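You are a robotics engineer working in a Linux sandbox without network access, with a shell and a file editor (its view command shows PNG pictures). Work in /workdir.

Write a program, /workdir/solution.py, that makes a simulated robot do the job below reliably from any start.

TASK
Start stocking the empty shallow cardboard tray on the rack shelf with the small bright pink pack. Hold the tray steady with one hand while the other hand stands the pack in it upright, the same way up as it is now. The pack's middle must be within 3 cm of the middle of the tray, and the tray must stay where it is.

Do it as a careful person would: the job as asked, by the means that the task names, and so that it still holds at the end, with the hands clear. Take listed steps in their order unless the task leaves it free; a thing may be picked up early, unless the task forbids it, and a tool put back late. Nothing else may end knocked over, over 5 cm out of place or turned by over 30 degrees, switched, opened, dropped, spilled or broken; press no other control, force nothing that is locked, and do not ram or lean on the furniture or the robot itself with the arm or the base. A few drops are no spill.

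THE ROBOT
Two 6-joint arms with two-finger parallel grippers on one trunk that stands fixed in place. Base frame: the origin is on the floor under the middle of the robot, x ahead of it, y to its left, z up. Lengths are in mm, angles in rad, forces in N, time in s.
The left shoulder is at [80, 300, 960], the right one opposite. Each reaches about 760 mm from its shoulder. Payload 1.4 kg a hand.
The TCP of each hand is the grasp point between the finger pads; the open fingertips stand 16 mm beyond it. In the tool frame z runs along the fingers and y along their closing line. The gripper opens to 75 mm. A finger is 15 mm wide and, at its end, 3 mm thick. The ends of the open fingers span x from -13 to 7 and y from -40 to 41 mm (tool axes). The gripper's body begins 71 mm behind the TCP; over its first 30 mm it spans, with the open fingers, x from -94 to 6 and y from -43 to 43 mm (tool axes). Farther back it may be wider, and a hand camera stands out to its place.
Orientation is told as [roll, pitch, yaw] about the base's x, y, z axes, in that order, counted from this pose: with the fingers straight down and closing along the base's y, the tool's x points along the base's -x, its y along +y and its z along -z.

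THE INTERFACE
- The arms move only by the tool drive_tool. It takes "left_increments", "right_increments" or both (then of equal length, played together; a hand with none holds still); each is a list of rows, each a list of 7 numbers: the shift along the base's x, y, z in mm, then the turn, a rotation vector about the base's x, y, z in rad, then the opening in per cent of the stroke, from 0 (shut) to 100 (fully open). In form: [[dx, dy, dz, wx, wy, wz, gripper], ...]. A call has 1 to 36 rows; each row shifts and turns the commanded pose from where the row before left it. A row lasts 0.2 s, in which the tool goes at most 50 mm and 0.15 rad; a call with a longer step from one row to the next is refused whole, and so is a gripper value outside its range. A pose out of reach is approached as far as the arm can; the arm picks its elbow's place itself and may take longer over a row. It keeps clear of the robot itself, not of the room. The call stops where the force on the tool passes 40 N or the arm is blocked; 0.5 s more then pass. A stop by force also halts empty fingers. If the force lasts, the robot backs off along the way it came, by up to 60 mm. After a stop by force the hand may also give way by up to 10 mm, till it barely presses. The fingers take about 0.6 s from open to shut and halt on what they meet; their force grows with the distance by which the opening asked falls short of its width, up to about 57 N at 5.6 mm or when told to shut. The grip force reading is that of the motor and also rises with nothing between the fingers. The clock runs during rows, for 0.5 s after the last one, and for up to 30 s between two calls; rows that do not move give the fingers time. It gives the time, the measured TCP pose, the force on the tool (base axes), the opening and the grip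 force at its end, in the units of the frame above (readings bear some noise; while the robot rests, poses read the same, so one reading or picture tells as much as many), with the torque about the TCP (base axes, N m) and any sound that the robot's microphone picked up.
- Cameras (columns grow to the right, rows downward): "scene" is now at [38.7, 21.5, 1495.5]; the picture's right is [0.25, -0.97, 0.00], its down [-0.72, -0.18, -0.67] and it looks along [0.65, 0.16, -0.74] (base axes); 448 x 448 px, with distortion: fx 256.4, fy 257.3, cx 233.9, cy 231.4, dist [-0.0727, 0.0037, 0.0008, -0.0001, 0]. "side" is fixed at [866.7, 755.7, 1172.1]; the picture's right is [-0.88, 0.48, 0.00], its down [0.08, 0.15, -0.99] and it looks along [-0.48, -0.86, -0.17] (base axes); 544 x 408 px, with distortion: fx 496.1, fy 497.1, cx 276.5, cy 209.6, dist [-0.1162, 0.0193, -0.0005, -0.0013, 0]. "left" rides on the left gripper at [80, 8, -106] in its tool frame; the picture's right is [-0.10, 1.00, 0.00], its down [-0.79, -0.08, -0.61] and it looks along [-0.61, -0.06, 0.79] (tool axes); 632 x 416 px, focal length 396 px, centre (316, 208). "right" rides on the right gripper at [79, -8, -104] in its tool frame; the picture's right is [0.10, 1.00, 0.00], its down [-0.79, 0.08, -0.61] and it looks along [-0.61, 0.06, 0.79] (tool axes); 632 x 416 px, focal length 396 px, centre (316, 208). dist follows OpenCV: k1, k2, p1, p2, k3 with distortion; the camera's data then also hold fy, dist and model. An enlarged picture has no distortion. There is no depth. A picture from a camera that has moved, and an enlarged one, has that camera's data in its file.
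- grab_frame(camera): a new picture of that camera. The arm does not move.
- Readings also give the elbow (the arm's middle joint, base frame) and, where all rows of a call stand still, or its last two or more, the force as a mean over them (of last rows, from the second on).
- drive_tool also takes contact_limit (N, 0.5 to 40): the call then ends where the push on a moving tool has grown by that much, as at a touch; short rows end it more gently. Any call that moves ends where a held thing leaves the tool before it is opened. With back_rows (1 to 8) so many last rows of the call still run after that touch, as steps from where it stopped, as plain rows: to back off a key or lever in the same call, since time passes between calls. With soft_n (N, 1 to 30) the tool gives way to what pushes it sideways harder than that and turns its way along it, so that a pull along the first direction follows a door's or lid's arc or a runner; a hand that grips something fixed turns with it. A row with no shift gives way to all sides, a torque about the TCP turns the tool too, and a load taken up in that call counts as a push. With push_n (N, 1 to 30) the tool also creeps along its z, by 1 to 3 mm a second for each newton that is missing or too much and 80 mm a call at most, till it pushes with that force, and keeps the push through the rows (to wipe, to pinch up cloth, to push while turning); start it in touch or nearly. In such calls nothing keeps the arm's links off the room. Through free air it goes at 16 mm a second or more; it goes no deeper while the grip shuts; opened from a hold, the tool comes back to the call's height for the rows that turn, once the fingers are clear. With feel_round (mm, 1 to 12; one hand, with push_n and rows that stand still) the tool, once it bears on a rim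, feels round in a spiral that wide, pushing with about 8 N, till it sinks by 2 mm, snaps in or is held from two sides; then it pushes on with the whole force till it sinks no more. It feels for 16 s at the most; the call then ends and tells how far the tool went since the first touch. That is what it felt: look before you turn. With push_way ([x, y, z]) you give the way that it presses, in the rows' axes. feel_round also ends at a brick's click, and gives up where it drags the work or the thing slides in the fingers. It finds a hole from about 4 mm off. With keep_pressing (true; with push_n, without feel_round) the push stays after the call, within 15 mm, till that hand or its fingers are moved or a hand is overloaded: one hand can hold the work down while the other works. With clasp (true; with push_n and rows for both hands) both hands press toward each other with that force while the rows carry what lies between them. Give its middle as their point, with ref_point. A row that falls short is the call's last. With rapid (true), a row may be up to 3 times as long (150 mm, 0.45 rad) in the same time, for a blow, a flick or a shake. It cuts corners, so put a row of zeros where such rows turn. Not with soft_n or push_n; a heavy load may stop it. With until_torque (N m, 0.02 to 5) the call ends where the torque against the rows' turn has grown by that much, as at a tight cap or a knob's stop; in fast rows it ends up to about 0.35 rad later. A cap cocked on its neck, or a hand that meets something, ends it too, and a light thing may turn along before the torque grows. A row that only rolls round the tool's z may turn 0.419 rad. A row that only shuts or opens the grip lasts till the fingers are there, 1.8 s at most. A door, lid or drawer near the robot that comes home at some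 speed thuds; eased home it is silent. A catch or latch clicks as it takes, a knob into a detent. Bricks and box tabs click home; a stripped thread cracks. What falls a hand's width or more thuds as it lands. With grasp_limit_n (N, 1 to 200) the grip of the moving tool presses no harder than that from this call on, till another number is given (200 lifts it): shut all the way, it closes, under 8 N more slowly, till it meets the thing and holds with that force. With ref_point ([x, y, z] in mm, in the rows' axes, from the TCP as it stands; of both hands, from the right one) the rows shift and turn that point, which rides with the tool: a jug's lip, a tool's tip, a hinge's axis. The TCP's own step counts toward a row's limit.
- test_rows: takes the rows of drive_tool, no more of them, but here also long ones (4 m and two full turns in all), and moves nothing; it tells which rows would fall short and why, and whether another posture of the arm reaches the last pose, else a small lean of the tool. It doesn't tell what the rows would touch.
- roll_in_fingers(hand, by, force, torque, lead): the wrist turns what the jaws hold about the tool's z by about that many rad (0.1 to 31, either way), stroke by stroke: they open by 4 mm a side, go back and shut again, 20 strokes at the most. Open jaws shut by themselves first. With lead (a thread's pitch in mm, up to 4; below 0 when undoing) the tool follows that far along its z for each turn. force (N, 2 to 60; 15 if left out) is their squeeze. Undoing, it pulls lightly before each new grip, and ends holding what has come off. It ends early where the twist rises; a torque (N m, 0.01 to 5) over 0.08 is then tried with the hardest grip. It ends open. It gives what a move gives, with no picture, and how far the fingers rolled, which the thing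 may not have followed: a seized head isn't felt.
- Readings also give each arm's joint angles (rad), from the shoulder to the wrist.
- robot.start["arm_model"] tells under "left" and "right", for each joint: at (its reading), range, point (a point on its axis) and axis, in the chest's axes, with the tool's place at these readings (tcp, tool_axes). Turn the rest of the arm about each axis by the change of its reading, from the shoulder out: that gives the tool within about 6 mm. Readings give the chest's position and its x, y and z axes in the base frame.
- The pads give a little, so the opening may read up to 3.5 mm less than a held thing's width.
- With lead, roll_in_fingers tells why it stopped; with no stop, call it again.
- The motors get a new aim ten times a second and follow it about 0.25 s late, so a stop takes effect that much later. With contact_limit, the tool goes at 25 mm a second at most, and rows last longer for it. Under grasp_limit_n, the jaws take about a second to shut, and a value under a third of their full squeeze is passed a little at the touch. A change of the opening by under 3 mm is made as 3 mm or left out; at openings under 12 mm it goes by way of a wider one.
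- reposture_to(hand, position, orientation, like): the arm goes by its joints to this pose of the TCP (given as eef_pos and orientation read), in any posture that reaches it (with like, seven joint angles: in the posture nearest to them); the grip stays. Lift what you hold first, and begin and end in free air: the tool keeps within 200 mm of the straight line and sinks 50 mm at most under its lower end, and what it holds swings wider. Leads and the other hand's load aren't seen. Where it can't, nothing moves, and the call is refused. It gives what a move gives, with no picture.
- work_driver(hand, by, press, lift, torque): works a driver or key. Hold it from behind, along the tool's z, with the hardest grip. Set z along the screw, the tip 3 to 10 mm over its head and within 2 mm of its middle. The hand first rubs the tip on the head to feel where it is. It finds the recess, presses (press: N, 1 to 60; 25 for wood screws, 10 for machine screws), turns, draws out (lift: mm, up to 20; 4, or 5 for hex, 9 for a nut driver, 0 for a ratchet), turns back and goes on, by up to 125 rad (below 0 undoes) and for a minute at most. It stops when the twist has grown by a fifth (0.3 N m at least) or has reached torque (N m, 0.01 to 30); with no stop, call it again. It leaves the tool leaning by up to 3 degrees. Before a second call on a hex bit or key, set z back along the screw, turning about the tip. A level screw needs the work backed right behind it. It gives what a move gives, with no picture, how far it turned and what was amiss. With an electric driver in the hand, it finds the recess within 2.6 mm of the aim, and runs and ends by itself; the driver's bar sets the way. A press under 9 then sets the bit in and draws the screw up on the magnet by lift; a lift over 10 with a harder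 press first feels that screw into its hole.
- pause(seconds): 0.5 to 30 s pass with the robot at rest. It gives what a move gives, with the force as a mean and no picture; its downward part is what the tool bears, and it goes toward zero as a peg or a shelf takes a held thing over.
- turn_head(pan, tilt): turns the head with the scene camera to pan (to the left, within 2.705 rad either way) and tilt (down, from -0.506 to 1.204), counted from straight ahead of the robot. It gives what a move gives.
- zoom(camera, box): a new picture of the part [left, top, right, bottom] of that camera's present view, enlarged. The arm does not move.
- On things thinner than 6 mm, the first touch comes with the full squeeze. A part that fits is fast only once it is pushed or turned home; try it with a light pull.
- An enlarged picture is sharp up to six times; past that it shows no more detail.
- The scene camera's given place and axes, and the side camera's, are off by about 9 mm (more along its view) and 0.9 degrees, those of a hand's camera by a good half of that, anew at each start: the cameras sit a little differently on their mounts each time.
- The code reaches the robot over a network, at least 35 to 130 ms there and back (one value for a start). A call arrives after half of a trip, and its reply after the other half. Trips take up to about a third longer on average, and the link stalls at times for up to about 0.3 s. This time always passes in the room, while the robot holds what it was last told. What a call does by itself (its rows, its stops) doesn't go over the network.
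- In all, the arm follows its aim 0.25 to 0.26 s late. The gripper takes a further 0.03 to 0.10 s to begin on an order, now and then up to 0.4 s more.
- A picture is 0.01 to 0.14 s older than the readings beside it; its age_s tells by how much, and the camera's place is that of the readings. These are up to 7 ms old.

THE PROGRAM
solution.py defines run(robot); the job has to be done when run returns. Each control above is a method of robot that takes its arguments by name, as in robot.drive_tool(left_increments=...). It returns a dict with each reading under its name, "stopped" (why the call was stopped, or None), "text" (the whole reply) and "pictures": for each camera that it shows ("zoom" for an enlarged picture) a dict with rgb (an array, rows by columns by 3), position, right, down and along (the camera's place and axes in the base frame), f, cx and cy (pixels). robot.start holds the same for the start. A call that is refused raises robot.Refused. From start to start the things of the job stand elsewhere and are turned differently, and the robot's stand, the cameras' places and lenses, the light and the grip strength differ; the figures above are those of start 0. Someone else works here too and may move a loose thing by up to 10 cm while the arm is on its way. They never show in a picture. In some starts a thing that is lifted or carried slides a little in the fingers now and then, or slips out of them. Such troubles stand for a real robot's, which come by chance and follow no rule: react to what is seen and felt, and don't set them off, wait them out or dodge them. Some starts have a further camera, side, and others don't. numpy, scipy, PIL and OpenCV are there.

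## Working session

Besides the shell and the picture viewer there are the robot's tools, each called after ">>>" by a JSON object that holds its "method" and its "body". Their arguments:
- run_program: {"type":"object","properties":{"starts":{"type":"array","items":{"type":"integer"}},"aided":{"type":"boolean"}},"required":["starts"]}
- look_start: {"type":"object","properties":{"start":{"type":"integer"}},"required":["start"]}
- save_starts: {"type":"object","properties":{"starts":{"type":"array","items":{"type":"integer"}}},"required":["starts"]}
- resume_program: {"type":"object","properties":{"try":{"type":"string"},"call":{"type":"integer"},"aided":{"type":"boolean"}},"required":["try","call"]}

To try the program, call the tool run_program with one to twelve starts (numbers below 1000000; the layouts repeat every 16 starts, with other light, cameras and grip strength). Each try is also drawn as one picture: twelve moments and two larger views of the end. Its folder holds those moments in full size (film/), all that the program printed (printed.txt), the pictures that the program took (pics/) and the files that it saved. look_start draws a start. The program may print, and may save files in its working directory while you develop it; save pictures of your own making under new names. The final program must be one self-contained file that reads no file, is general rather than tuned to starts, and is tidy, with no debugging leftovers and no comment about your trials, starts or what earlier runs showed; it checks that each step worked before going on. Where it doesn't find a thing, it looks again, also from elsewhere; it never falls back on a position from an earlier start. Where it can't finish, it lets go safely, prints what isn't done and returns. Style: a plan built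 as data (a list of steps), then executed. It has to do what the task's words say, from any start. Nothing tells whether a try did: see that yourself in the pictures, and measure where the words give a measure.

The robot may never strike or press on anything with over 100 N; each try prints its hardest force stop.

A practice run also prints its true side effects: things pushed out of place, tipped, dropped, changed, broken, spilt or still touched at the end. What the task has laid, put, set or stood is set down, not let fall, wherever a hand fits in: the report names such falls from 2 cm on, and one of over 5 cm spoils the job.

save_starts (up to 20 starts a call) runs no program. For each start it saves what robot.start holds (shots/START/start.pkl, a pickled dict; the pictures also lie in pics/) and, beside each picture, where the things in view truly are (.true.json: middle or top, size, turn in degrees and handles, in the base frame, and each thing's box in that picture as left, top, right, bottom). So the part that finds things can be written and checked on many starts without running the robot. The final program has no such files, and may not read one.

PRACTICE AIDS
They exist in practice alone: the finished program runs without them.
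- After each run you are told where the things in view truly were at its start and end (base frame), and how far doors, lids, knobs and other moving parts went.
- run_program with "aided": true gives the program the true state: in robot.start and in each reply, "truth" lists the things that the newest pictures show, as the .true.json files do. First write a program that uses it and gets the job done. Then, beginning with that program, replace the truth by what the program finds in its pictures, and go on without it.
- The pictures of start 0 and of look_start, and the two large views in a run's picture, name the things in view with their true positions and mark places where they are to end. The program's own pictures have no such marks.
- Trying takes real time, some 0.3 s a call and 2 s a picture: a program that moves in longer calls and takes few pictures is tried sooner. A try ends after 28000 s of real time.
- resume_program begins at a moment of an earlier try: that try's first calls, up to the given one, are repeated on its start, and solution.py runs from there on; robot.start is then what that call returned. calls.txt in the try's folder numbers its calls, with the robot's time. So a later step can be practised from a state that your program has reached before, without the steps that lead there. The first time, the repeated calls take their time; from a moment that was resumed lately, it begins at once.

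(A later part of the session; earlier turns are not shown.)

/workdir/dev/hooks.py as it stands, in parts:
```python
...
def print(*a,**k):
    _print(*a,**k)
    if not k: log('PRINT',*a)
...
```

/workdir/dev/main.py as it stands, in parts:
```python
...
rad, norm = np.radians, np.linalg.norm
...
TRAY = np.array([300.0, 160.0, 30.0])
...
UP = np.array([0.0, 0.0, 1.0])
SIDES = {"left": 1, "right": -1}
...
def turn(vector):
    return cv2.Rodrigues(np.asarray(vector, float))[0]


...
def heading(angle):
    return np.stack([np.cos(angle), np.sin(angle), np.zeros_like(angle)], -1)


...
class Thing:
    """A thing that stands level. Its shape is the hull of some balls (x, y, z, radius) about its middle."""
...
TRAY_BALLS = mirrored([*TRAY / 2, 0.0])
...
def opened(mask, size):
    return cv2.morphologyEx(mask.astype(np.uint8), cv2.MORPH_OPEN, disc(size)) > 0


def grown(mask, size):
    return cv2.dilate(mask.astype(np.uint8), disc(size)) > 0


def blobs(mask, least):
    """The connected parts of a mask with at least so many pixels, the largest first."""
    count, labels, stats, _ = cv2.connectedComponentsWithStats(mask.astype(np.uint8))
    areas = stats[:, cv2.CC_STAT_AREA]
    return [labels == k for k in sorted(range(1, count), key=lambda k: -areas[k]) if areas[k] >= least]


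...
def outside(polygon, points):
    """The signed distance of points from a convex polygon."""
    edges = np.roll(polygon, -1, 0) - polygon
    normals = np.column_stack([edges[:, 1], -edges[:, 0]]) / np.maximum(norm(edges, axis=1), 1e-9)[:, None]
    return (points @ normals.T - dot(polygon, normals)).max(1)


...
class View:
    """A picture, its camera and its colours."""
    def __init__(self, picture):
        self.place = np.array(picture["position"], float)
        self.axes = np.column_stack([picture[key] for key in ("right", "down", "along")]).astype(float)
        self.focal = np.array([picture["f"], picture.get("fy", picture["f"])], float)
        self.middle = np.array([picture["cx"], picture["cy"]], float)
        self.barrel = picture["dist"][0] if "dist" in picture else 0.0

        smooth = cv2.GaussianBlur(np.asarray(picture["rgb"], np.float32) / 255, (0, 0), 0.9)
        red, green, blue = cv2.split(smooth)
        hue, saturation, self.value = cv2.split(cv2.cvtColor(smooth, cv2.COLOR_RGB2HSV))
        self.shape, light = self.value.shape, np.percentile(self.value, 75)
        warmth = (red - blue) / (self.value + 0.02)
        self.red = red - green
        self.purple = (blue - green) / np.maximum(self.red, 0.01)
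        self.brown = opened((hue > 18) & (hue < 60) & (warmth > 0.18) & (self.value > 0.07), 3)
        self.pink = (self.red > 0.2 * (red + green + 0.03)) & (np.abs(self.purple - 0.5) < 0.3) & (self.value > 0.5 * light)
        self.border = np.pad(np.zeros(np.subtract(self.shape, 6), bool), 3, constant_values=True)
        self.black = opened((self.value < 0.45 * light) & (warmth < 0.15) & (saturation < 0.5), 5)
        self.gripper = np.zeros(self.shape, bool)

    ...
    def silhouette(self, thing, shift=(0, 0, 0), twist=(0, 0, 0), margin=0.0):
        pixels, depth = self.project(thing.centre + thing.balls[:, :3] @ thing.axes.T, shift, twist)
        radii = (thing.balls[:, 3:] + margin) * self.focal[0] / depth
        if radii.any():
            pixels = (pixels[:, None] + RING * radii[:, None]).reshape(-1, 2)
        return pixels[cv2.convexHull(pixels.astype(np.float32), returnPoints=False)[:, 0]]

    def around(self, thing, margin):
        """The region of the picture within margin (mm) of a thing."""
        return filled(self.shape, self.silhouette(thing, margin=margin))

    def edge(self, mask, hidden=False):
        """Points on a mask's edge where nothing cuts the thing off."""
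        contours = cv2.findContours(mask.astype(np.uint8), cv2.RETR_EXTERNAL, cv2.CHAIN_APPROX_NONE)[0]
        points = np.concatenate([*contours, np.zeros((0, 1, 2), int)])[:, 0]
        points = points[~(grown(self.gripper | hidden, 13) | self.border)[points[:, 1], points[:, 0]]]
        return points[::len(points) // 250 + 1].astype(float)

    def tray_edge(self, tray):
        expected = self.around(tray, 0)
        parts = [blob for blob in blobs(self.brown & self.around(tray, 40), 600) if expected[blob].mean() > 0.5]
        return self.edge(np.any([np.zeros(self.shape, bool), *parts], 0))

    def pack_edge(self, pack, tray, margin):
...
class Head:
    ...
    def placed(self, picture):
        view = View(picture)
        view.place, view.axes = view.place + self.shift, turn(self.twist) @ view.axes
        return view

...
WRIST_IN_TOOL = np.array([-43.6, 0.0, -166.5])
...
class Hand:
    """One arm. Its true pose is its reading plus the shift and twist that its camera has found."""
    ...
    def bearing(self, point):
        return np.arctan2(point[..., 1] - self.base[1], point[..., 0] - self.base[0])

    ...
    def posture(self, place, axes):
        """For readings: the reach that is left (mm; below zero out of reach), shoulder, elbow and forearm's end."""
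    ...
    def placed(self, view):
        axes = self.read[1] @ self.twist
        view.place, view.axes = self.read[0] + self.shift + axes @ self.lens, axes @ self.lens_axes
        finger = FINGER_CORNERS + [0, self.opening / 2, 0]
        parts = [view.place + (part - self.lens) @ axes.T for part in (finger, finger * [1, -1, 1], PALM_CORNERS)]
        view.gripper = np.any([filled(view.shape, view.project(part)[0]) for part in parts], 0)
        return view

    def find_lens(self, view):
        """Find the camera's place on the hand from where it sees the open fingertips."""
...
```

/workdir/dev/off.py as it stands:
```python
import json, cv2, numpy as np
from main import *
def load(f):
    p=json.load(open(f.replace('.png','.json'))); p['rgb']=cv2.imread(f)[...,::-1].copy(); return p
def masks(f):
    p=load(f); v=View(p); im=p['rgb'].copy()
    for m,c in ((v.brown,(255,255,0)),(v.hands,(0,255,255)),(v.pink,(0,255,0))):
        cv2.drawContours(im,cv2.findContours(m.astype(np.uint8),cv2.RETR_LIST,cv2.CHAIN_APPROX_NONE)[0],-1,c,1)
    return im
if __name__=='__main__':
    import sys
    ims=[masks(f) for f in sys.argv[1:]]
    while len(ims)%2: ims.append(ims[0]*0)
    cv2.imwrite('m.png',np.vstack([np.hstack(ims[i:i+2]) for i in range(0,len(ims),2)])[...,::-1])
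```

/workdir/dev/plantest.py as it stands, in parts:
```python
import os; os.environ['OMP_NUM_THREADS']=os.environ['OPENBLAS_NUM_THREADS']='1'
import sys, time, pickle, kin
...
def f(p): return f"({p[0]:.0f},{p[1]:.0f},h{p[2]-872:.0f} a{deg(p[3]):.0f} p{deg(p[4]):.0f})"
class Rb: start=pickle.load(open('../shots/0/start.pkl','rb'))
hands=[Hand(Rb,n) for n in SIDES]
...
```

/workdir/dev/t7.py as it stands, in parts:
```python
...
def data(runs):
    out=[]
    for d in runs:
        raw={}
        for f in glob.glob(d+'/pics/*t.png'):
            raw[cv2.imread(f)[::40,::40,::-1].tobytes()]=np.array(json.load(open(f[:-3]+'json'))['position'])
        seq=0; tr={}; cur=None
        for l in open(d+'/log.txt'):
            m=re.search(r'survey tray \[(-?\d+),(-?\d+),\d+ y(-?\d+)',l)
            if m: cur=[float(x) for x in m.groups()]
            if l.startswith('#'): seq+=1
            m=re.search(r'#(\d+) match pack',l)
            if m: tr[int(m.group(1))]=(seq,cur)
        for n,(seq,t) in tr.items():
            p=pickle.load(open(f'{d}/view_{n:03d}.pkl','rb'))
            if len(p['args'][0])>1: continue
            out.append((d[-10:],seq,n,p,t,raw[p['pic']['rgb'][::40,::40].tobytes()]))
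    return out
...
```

View /workdir/dev/m.png

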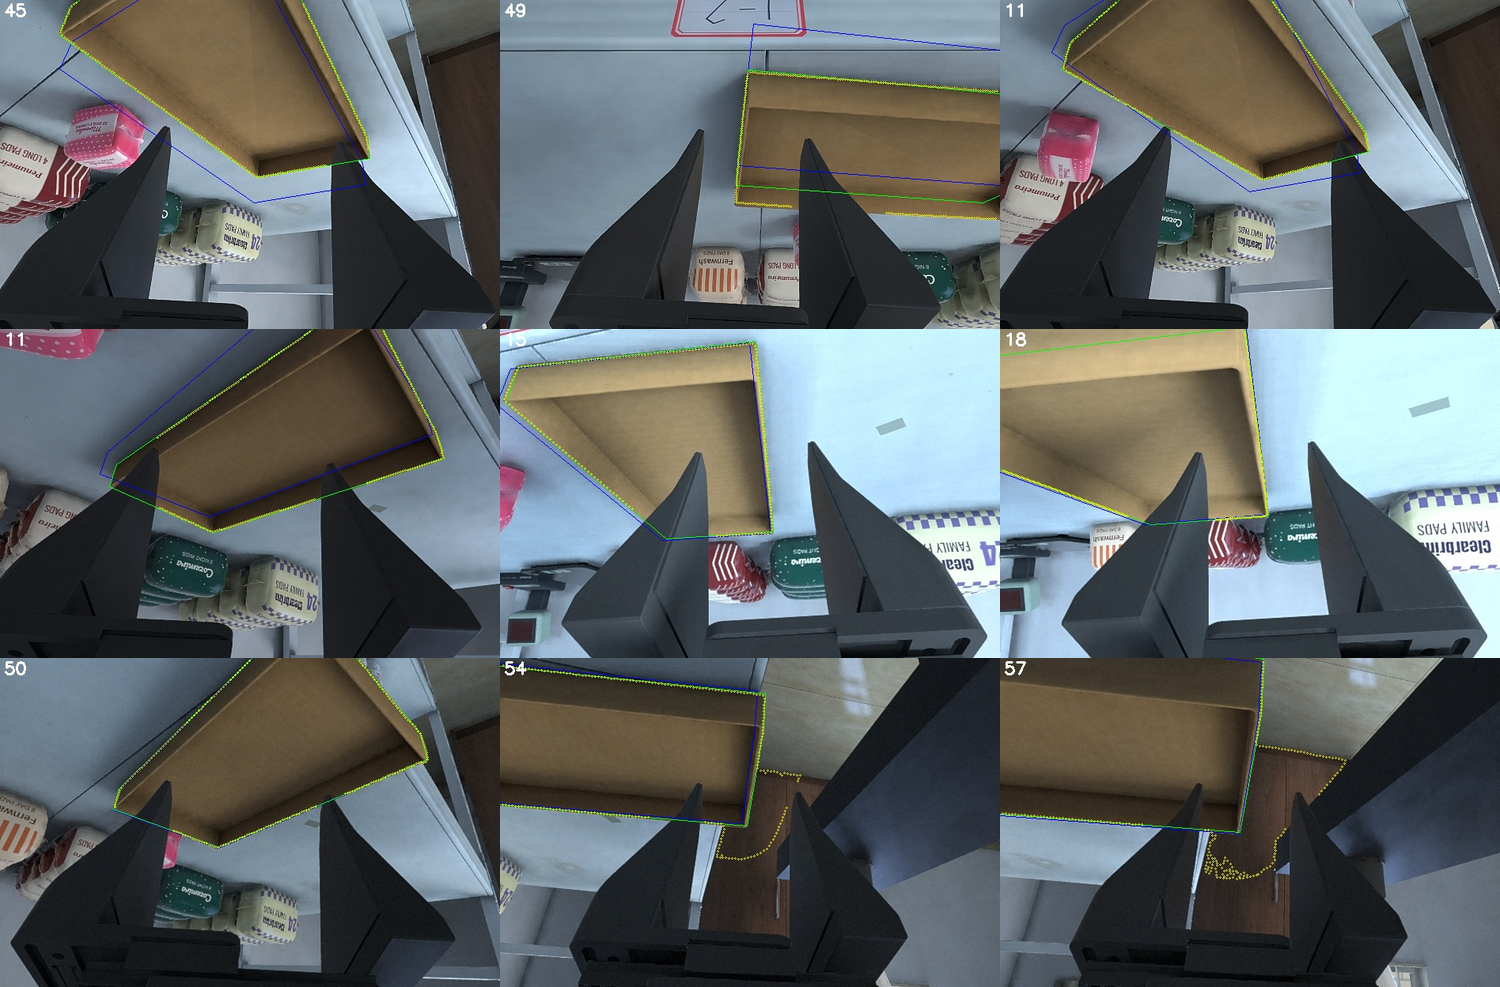

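```bash
cd /workdir; cat dev/kin.py; cat runs/020_start24/pics/060_right.json; head -20 runs/020_start24/calls.txt; python - <<'E'
import pickle,pprint
s=pickle.load(open('shots/0/start.pkl','rb'))
pprint.pprint(s['arm_model']['right'],width=200,compact=True)
print([k for k in s])
E
```

```text
import numpy as np, pickle, json
from scipy.spatial.transform import Rotation as Rot
R0=np.diag([-1.,1,-1])
def rpy(o): return Rot.from_euler('xyz',o).as_matrix()@R0
def fk(model,q):
    p=np.array(model['tcp'],float); R=np.array(model['tool_axes'],float).T
    for i in reversed(range(7)):
        a=np.array(model['axis'][i],float)
        if not a.any(): continue
        M=Rot.from_rotvec(a/np.linalg.norm(a)*(q[i]-model['at'][i])).as_matrix()
        c=np.array(model['point'][i]); p=c+M@(p-c); R=M@R
    return p+[0,0,960],R
def tool(az,pitch,roll=0):
    return Rot.from_euler('z',az).as_matrix()@Rot.from_euler('y',-pitch).as_matrix()@R0@Rot.from_euler('z',roll).as_matrix()
def stretch(side,p,R):
    W=p-166.5*R[:,2]-43.6*R[:,0]
    b=np.array([60,300*side,960.]); d=W-b; r=np.hypot(d[0],d[1]); u=np.array([d[0],d[1],0])/r
    l=np.array([R[:,2]@u,R[2,2]]); l/=np.linalg.norm(l)
    j=np.array([r-20,d[2]])-74*l
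    return np.linalg.norm(j)
def proj(c,P):
    d=np.asarray(P,float)-np.array(c['position']); x=d@np.array(c['right'])/(d@np.array(c['along'])); y=d@np.array(c['down'])/(d@np.array(c['along']))
    return np.stack([c['cx']+c['f']*x,c['cy']+c['f']*y],-1)
def truth(s):
    t=json.load(open(f'/workdir/shots/{s}/pics/000_scene.true.json'))['things']
    return {x['name']:x for x in t}
def ik(side,p,R):
    """joint readings (yaw, shoulder, elbow, wrist pitch, wrist yaw, roll) and stretch"""
    W=p-166.5*R[:,2]-43.6*R[:,0]
    d=W-np.array([60,300*side,960.]); r=np.hypot(d[0],d[1]); az=np.arctan2(d[1],d[0])
    u=np.array([np.cos(az),np.sin(az),0]); t=np.array([-u[1],u[0],0])
    z=R[:,2]; a5=np.arctan2(z@u,z[2])%(2*np.pi)
    j=np.array([r-20-74*np.sin(a5),d[2]-74*np.cos(a5)]); s=np.linalg.norm(j)
    bend=np.arccos(np.clip((s*s-264**2-252.2**2)/(2*264*252.2),-1,1))
    a2=np.arctan2(j[0],j[1])-np.arctan2(252.2*np.sin(bend),264+252.2*np.cos(bend))
    x0=u*np.cos(a5)-np.array([0,0,1])*np.sin(a5)
    roll=np.arctan2(np.cross(x0,R[:,0])@z,x0@R[:,0])
    return np.array([-side*az,a2,bend+0.240,a5-a2-bend-0.243,np.pi/2+side*np.arcsin(z@t),-side*roll]),s
{"position": [235.2, 58.5, 1032.8], "right": [-0.0769, 0.9916, -0.1038], "down": [0.4935, 0.1283, 0.8602], "along": [0.8664, 0.0149, -0.4993], "f": 395.8, "cx": 316.0, "cy": 208.0, "age_s": 0.046}1 2.8 s drive_tool
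2 5.6 s drive_tool
3 6.9 s turn_head
4 6.9 s grab_frame
5 7.1 s zoom
6 7.2 s zoom
7 9.7 s drive_tool
8 9.7 s grab_frame
9 12.1 s drive_tool
10 15.7 s drive_tool
11 15.7 s grab_frame
12 19.3 s drive_tool
13 25.5 s drive_tool
14 25.5 s grab_frame
15 27.1 s drive_tool
16 28.1 s drive_tool
17 28.1 s grab_frame
18 29.1 s drive_tool
19 30.1 s drive_tool
20 31.1 s drive_tool
{'at': [-0.00349, 0.13893, 0.0, 2.06455, 0.9348, 1.56853, -0.00628],
 'axis': [[0.0, 0.0, 1.0], [0.0035, 1.0, 0.0], [0.0, 0.0, 0.0], [0.0035, 1.0, 0.0], [0.0035, 1.0, 0.0], [-1.0, 0.0035, -0.0032], [0.0032, 0.0023, -1.0]],
 'point': [[60.0, -300.0, -40.9], [80.0, -300.0, 0.0], [80.0, -300.0, 0.0], [116.6, -300.2, 261.5], [349.6, -301.0, 165.0], [389.4, -301.2, 91.1], [350.0, -300.9, 55.7]],
 'range': [[-2.58309, 3.01942], [-1.53589, 2.05949], [0.0, 0.0], [0.03491, 3.05433], [-1.53589, 1.53589], [0.03491, 3.10669], [-2.05949, 2.05949]],
 'slides': [False, False, False, False, False, False, False],
 'tcp': [306.4, -300.8, -75.5],
 'tool_axes': [[-1.0, -0.0027, -0.0032], [-0.0027, 1.0, 0.0022], [0.0032, 0.0023, -1.0]]}
['stopped', 'text', 'time', 'left_eef_pos', 'left_orientation', 'left_ft_force', 'left_moment', 'left_opening', 'left_grasp_force', 'left_joint angles', 'left_elbow', 'right_eef_pos', 'right_orientation', 'right_ft_force', 'right_moment', 'right_opening', 'right_grasp_force', 'right_joint angles', 'right_elbow', 'chest position', 'chest axes', 'head pan, tilt', 'pictures', 'arm_model']
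```

```bash
cd /workdir/dev; ls ../runs/020_start20/pics | grep right.png; cat > t8.py <<'E'
import sys,glob
from off import *
fs=sys.argv[1:]
ims=[]
for f in fs:
    p=load(f); sm=cv2.GaussianBlur(p['rgb'].astype(np.float32)/255,(0,0),1.5); h,s,v=cv2.split(cv2.cvtColor(sm,cv2.COLOR_RGB2HSV))
    r,g,b=cv2.split(sm)
    H=cv2.applyColorMap(np.clip(h/64*255,0,255).astype(np.uint8),cv2.COLORMAP_TURBO); H[(s<0.15)|(h>64)]=0
    S=cv2.applyColorMap(np.clip(s*255,0,255).astype(np.uint8),cv2.COLORMAP_TURBO)
    ims.append(cv2.resize(np.hstack([p['rgb'][...,::-1],H,S]),None,fx=.75,fy=.75))
cv2.imwrite('m.png',np.vstack(ims))
E
python t8.py ../runs/020_start20/pics/0{65,70}_right.png ../runs/020_start24/pics/060_right.png 2>&1 | tail -1; ls ../runs/019_start4/pics | grep right.png | tr '\n' ' '
```

```text
000_right.png
011_right.png
060_right.png
066_right.png
069_right.png
082_right.png
088_right.png
091_right.png
104_right.png
109_right.png
112_right.png
125_right.png
130_right.png
134_right.png
FileNotFoundError: [Errno 2] No such file or directory: '../runs/020_start20/pics/065_right.json'
000_right.png 012_right.png 
```

```bash
cd /workdir/dev; python t8.py ../runs/020_start20/pics/069_right.png ../runs/020_start24/pics/054_right.png ../runs/019_start4/pics/012_right.png  ../runs/020_start27/pics/01[0-3]_right.png 2>&1 | tail -1
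```

```text
(no output)
```

View /workdir/dev/m.png

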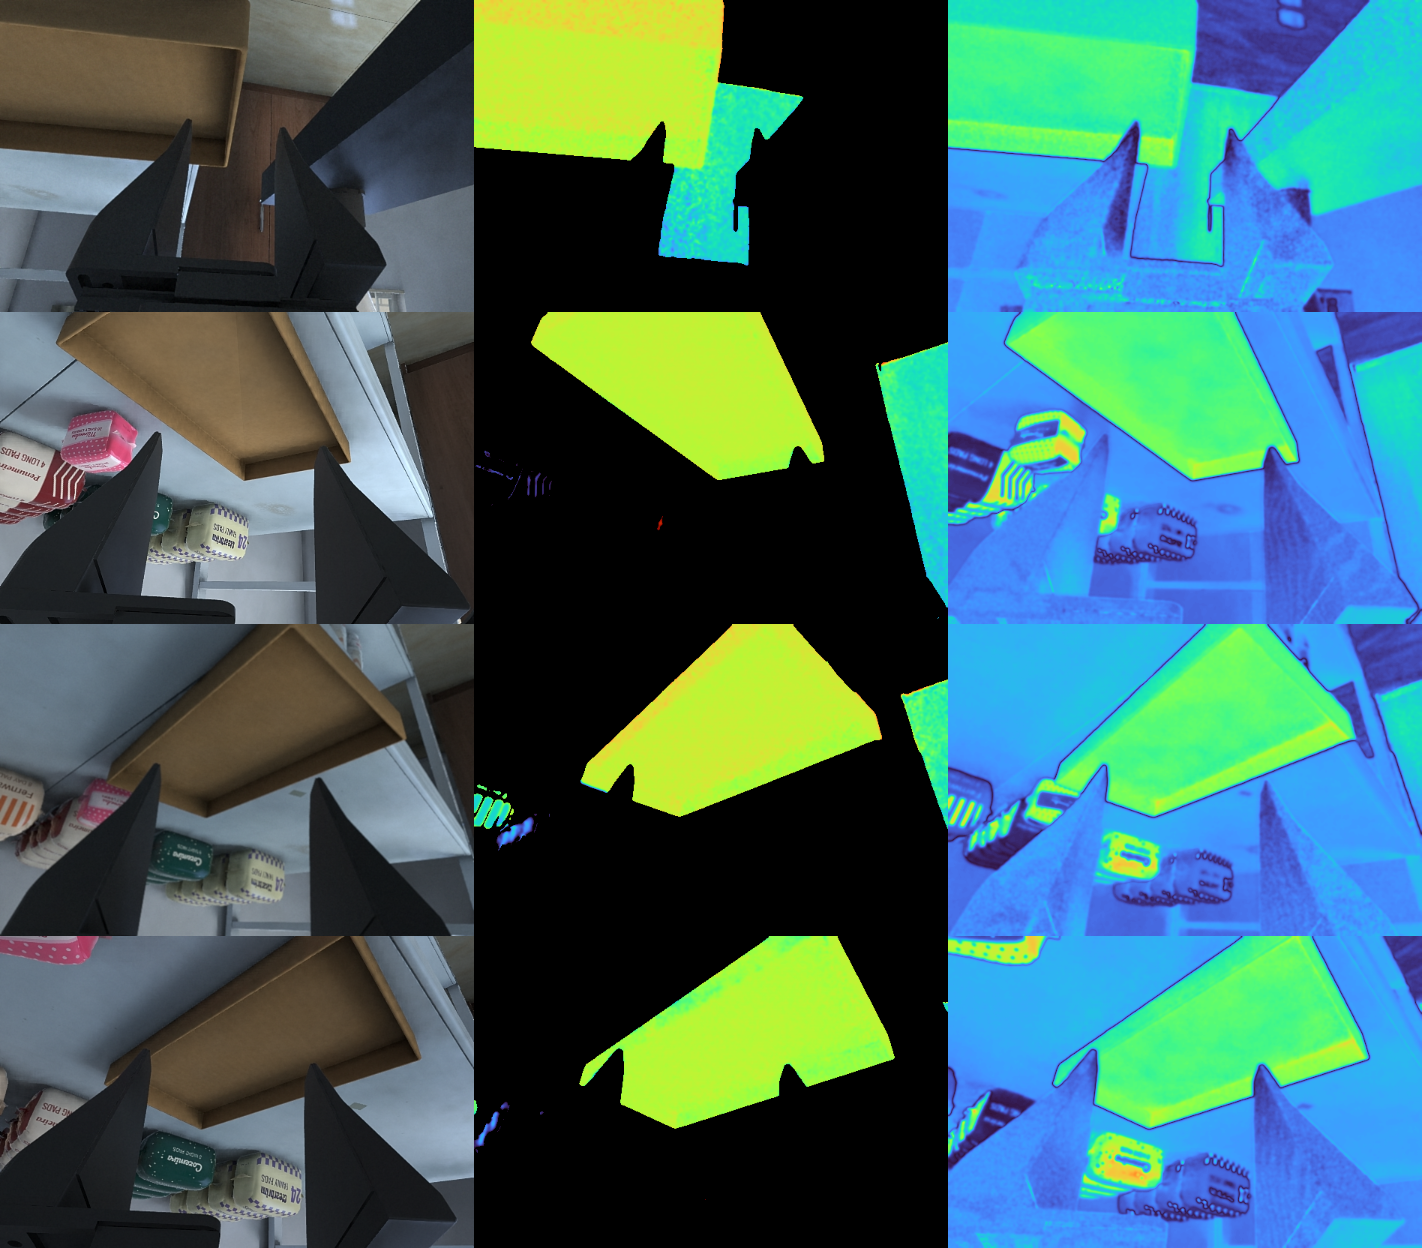

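```bash
cd /workdir/dev; python - <<'E'
import re
s=open('main.py').read()
s=s.replace('''        hue, saturation, self.value = cv2.split(cv2.cvtColor(smooth, cv2.COLOR_RGB2HSV))
''','''        self.hue, saturation, self.value = cv2.split(cv2.cvtColor(smooth, cv2.COLOR_RGB2HSV))
''').replace("opened((hue > 18) & (hue < 60) &","opened((self.hue > 18) & (self.hue < 60) &")
s=s.replace('''        expected = self.around(tray, 0)
        parts = [blob for blob in blobs(self.brown & self.around(tray, 40), 600) if expected[blob].mean() > 0.5]
        return self.edge(np.any([np.zeros(self.shape, bool), *parts], 0))
''','''        """The edge of the cardboard about where the tray is expected. Wood, which is redder, is left out."""
        expected, region = self.around(tray, 0), self.around(tray, 70)
        if (self.brown & expected).sum() < 600:
            return np.zeros((0, 2))
        card = opened(self.brown & region & (self.hue > np.median(self.hue[self.brown & expected]) - 8), 3)
        parts = [blob for blob in blobs(card, 600) if expected[blob].mean() > 0.3]
        return self.edge(np.any([np.zeros(self.shape, bool), *parts], 0), ~region)
''')
open('main.py','w').write(s)
E
cat > t9.py <<'E'
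import os; os.environ['OMP_NUM_THREADS']=os.environ['OPENBLAS_NUM_THREADS']='1'
import sys,glob,pickle,re,kin
from off import *
cv2.setNumThreads(1)
deg=np.degrees
def Rb(d):
    class R: pass
    s=pickle.load(open('../shots/0/start.pkl','rb')); R.start=s
    for n in SIDES:
        s['pictures'][n]=load(f'{d}/pics/000_{n}.png')
    return R
def extract(d):
    log=open(d+'/log.txt').read(); m=re.search(r'C\[(\d+), (-?\d+), \d+\](-?[\d.]+)',log); 
    tray=Thing(TRAY,TRAY_BALLS,float(m[1]),float(m[2]),rad(float(m[3])))
    moved=set(re.findall(r'C\[(\d+), (-?\d+), (\d+)\]',log))
    out={}
    for n in SIDES:
        h=Hand(Rb(d),n); L=[]
        for f in sorted(glob.glob(f'{d}/pics/*_{n}.png'))[1:]:
            v=View(load(f)); axes=v.axes@h.lens_axes.T; h.read=v.place-axes@h.told_lens,axes
            h.opening=75; h.placed(v)
            if not L: h.find_lens(v)
            v.gripper|=v.black&grown(v.gripper,121)
            e=v.edge(np.any([np.zeros(v.shape,bool)]+[b for b in blobs(opened(v.brown&(v.hue>28)&v.around(tray,80),3),1500) if v.around(tray,10)[b].mean()>.3],0),~v.around(tray,80)|grown(v.pink,15))
            if len(e)>60: L.append((f[-13:-4],h.read,e[::2],v.focal,v.middle))
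        out[n]=(h.lens,h.lens_axes,L)
    return d,(tray.centre,tray.yaw,len(moved)),out
if __name__=='__main__':
    from multiprocessing import Pool
    ds=sorted(glob.glob('../runs/020_*')+glob.glob('../runs/019_*')+glob.glob('../runs/017_*'))
    pickle.dump(Pool(2).map(extract,ds,1),open('/tmp/t9.pkl','wb'))
E
time python t9.py; python - <<'E'
import pickle
for d,t,o in pickle.load(open('/tmp/t9.pkl','rb')): print(d,t[2],{n:len(o[n][2]) for n in o})
E
```

```text
../runs/017_start0 3 {'left': 5, 'right': 4}
../runs/017_start3 2 {'left': 4, 'right': 5}
../runs/017_start5 2 {'left': 6, 'right': 12}
../runs/017_start6 2 {'left': 9, 'right': 26}
../runs/019_start1 4 {'left': 6, 'right': 9}
../runs/019_start2 1 {'left': 7, 'right': 9}
../runs/019_start4 1 {'left': 1, 'right': 1}
../runs/019_start7 6 {'left': 20, 'right': 25}
../runs/019_start8 1 {'left': 12, 'right': 8}
../runs/019_start9 2 {'left': 12, 'right': 6}
../runs/020_start18 3 {'left': 8, 'right': 6}
../runs/020_start20 1 {'left': 11, 'right': 13}
../runs/020_start23 2 {'left': 6, 'right': 5}
../runs/020_start24 1 {'left': 7, 'right': 9}
../runs/020_start26 7 {'left': 6, 'right': 12}
../runs/020_start27 1 {'left': 15, 'right': 5}
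../runs/020_start28 7 {'left': 6, 'right': 6}
../runs/020_start30 4 {'left': 6, 'right': 5}
real	0m12.269s
user	0m23.204s
sys	0m0.239s
```

```bash
cd /workdir/dev; cat > t10.py <<'E'
import os; os.environ['OMP_NUM_THREADS']=os.environ['OPENBLAS_NUM_THREADS']='1'
import sys,pickle,kin
from main import *
deg=np.degrees
S=pickle.load(open('../shots/0/start.pkl','rb')); HN={n:Hand(type('R',(),{'start':S}),n) for n in SIDES}
class V(View):
    def __init__(s,f,m): s.focal,s.middle,s.barrel=f,m,0.0
def joints(h,place,axes):
    _,sh,el,end=h.posture(place,axes); W=place+axes@WRIST_IN_TOOL
    lat=np.cross(UP,heading(h.bearing(W))); yaw=np.cross(lat,axes[:,2]); yaw/=norm(yaw)
    return [(h.base,UP),(sh,lat),(el,lat),(end,lat),(W,yaw),(W,axes[:,2])]
def true(model,x,h,read,J):
    p,R=read
    if model=='A': return p+x[:3]*15,R@turn(x[3:6]*rad(3))
    if model=='B':
        T=R@turn(x[3:6]*rad(3)); return p+x[:3]*10+(R-T)@WRIST_IN_TOOL,T
    for (c,a),dq in zip(J[::-1],(x[:6]*rad(SJ))[::-1]):
        M=turn(a*dq); p=c+M@(p-c); R=M@R
    return p+x[6:9]*3,R@turn(x[9:12]*rad(.5))
SJ=np.array([1,1,1,2,2,2.5])
def miss(model,x,h,lens,la,tray,pic):
    _,read,e,f,m,J=pic; p,R=true(model,x,h,read,J); v=V(f,m); v.place,v.axes=p+R@lens,R@la
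    return outside(v.silhouette(tray),e)+.5
def fit(model,h,lens,la,tray,L,w=30):
    x=np.zeros(12 if model=='C' else 6)
    for sub,sc in ((L[:1],40),(L[:1],10),(L,20),(L,6),(L,2)):
        def res(x):
            o=[x]
            for pic in sub:
                m=miss(model,x,h,lens,la,tray,pic)/sc; o.append(np.sign(m)*np.sqrt(np.log1p(m**2)*w*(3 if sc>9 else 1)/len(m)))
            return np.concatenate(o)
        x=least_squares(res,x,max_nfev=15).x
    return x
def one(a):
    d,t,n,(lens,la,L)=a; h=HN[n]; tray=Thing(TRAY,TRAY_BALLS,*t[0][:2],t[1])
    K=[]
    for p in L:
        if all(norm(p[1][0]-q[1][0])>8 for q in K): K.append((*p,joints(h,*p[1])))
    K=K[:9]
    if len(K)<3: return ''
    out=f'{d[-11:]} {n[0]} n{len(K)} '
    X={m:fit(m,h,lens,la,tray,K) for m in 'ABC'}
    for m in 'ABC':
        out+=f"{m}:{np.mean([np.median(np.abs(miss(m,X[m],h,lens,la,tray,p))) for p in K]):.1f} "
    out+=str((X['C'][:6]*SJ).round(1).tolist())+str((X['C'][6:9]*3).round().tolist())
    for m in 'ABC':
        x=fit(m,h,lens,la,tray,K[:1]); E=np.array([true(m,x,h,p[1],p[5])[0]-true('C',X['C'],h,p[1],p[5])[0] for p in K])
        out+=f" {m}:{norm(E[:,:2],axis=1).max():.0f}/{np.abs(E[:,2]).max():.0f}"
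    return out
if __name__=='__main__':
    from multiprocessing import Pool
    for r in Pool(2).imap(one,[(d,t,n,o[n]) for d,t,o in pickle.load(open('/tmp/t9.pkl','rb')) for n in o]): 
        if r: print(r)
E
time python t10.py
```

```text
/017_start0 l n4 A:0.8 B:0.8 C:0.4 [1.1, 0.6, -0.9, 1.6, 1.2, -1.9][-2.0, -0.0, 3.0] A:5/3 B:5/3 C:4/4
/017_start0 r n4 A:12.0 B:13.9 C:13.6 [0.8, -1.0, -0.7, 2.4, 1.5, 7.5][-0.0, -2.0, 0.0] A:16/9 B:16/8 C:16/5
/017_start3 l n4 A:0.9 B:0.9 C:0.7 [0.3, -0.6, 0.7, 0.2, -0.4, 0.4][-2.0, 0.0, -0.0] A:5/4 B:5/4 C:6/6
/017_start3 r n4 A:0.7 B:0.6 C:0.4 [0.7, -1.2, 1.0, -0.4, 0.0, -1.9][-3.0, -1.0, -0.0] A:6/2 B:6/2 C:4/3
/017_start5 l n5 A:1.3 B:0.8 C:0.5 [0.2, 0.1, 0.7, 2.5, 0.1, -1.0][8.0, 3.0, 3.0] A:2/6 B:1/4 C:1/4
/017_start5 r n9 A:5.5 B:6.6 C:5.3 [-0.4, -0.6, 1.4, -3.2, -1.1, 0.8][-12.0, -5.0, -3.0] A:7/9 B:7/10 C:6/17
/017_start6 l n5 A:1.8 B:1.8 C:0.6 [-1.4, -0.8, 0.9, -0.1, -3.2, -2.8][-1.0, 5.0, 1.0] A:6/2 B:8/2 C:4/2
/017_start6 r n9 A:3.2 B:3.4 C:1.2 [-1.3, 0.8, -0.3, 3.3, -1.0, -1.4][3.0, -2.0, 1.0] A:6/9 B:10/4 C:5/2
/019_start1 l n5 A:1.2 B:1.4 C:0.8 [-1.0, -0.9, 0.6, 0.8, -1.1, 2.3][-2.0, 4.0, 2.0] A:3/2 B:5/2 C:2/2
/019_start1 r n9 A:9.4 B:9.5 C:9.0 [0.1, -0.1, 0.7, -0.6, 0.7, 0.1][-5.0, -11.0, -1.0] A:8/9 B:9/9 C:12/9
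/019_start2 l n4 A:0.5 B:0.7 C:0.4 [-0.3, -0.9, -0.2, 0.7, 0.1, 3.1][1.0, -2.0, 1.0] A:1/3 B:2/3 C:2/0
/019_start2 r n3 A:0.7 B:1.0 C:0.4 [-0.8, 0.1, 0.3, 0.9, 0.7, 0.5][2.0, 0.0, -1.0] A:1/2 B:1/1 C:1/1
/019_start7 l n6 A:1.3 B:1.7 C:0.8 [0.5, -1.1, 2.1, -2.7, 0.3, -5.6][-11.0, 9.0, -1.0] A:9/8 B:7/9 C:11/15
/019_start7 r n6 A:1.2 B:0.8 C:0.7 [1.0, -0.4, 0.2, 1.4, -0.1, 2.1][1.0, -7.0, -0.0] A:6/2 B:3/2 C:4/3
/019_start8 l n7 A:0.9 B:1.1 C:0.8 [-0.3, -0.3, 1.4, -0.5, -0.9, 0.4][-2.0, 1.0, 6.0] A:5/3 B:6/3 C:4/7
/019_start8 r n6 A:14.6 B:14.9 C:14.0 [-0.5, -2.5, 2.4, -2.8, -1.9, 6.4][-4.0, -10.0, -6.0] A:7/7 B:11/9 C:8/12
/019_start9 l n9 A:5.6 B:5.6 C:2.0 [0.7, 1.3, -1.2, 3.5, 0.9, 2.5][6.0, 3.0, 1.0] A:5/12 B:7/7 C:5/4
/019_start9 r n5 A:1.3 B:1.3 C:0.5 [1.1, -1.0, 1.1, 0.3, 1.9, 1.8][-0.0, -5.0, 0.0] A:8/2 B:6/2 C:5/3
020_start18 l n8 A:2.3 B:2.7 C:2.5 [-0.8, -0.7, -0.3, 0.2, -1.1, 2.9][-9.0, 2.0, -3.0] A:18/11 B:4/3 C:2/1
020_start18 r n6 A:2.4 B:2.5 C:1.4 [-0.1, 0.3, 0.6, 0.8, 0.9, 1.4][1.0, 7.0, -1.0] A:5/2 B:6/1 C:3/1
020_start20 l n8 A:2.8 B:3.0 C:1.5 [-0.3, 0.1, -0.1, 2.5, 1.4, 1.9][8.0, -1.0, -0.0] A:5/5 B:5/2 C:3/4
020_start20 r n4 A:0.9 B:0.9 C:0.7 [-0.5, -0.7, 0.4, 1.1, 0.6, 0.5][0.0, -5.0, -3.0] A:8/3 B:7/4 C:8/1
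020_start23 l n5 A:0.9 B:1.3 C:0.6 [0.2, -0.5, 0.6, -1.5, -0.1, -6.6][-10.0, 6.0, -0.0] A:5/5 B:4/6 C:3/12
020_start23 r n4 A:0.7 B:0.8 C:0.6 [0.2, -0.6, 0.8, 0.7, -0.5, 1.1][0.0, -5.0, -0.0] A:6/1 B:3/2 C:3/3
020_start24 l n4 A:3.1 B:1.4 C:0.9 [4.2, 0.2, -1.3, 2.3, 5.3, 5.6][-3.0, 8.0, 1.0] A:37/3 B:38/2 C:38/8
020_start24 r n6 A:11.0 B:8.9 C:11.5 [-1.6, -3.3, 2.5, -3.4, -4.1, -1.2][-8.0, -4.0, -3.0] A:13/10 B:13/9 C:10/5
020_start26 l n5 A:1.8 B:2.8 C:0.8 [-1.2, -1.5, 1.3, -2.9, -1.9, -4.3][-12.0, 2.0, 1.0] A:10/3 B:13/4 C:5/8
020_start26 r n9 A:5.2 B:5.3 C:4.2 [-1.1, 1.2, -0.9, 1.1, 0.6, 1.5][-3.0, 8.0, 2.0] A:14/11 B:14/13 C:13/18
020_start27 l n4 A:2.0 B:2.6 C:1.2 [-0.9, -3.6, 1.0, -1.2, -1.7, -2.2][-9.0, 0.0, -3.0] A:6/3 B:12/1 C:14/1
020_start28 l n5 A:1.2 B:1.7 C:0.8 [-0.9, -1.9, 1.2, -2.8, -1.0, -0.5][-12.0, 2.0, -1.0] A:8/5 B:12/5 C:4/9
020_start28 r n6 A:6.9 B:6.6 C:6.9 [-1.7, 0.9, -0.1, 0.7, -1.5, 0.8][-4.0, -8.0, 0.0] A:13/11 B:14/10 C:16/11
020_start30 l n6 A:1.7 B:2.6 C:4.5 [0.8, -0.9, 0.8, -0.4, -3.8, -2.4][-6.0, 11.0, 7.0] A:31/13 B:25/12 C:22/11
020_start30 r n4 A:0.8 B:0.8 C:0.8 [-0.5, -0.7, -0.1, -1.3, -1.0, 1.5][-12.0, -4.0, -0.0] A:9/1 B:7/1 C:13/6
real	0m10.116s
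user	0m19.625s
sys	0m0.062s
```

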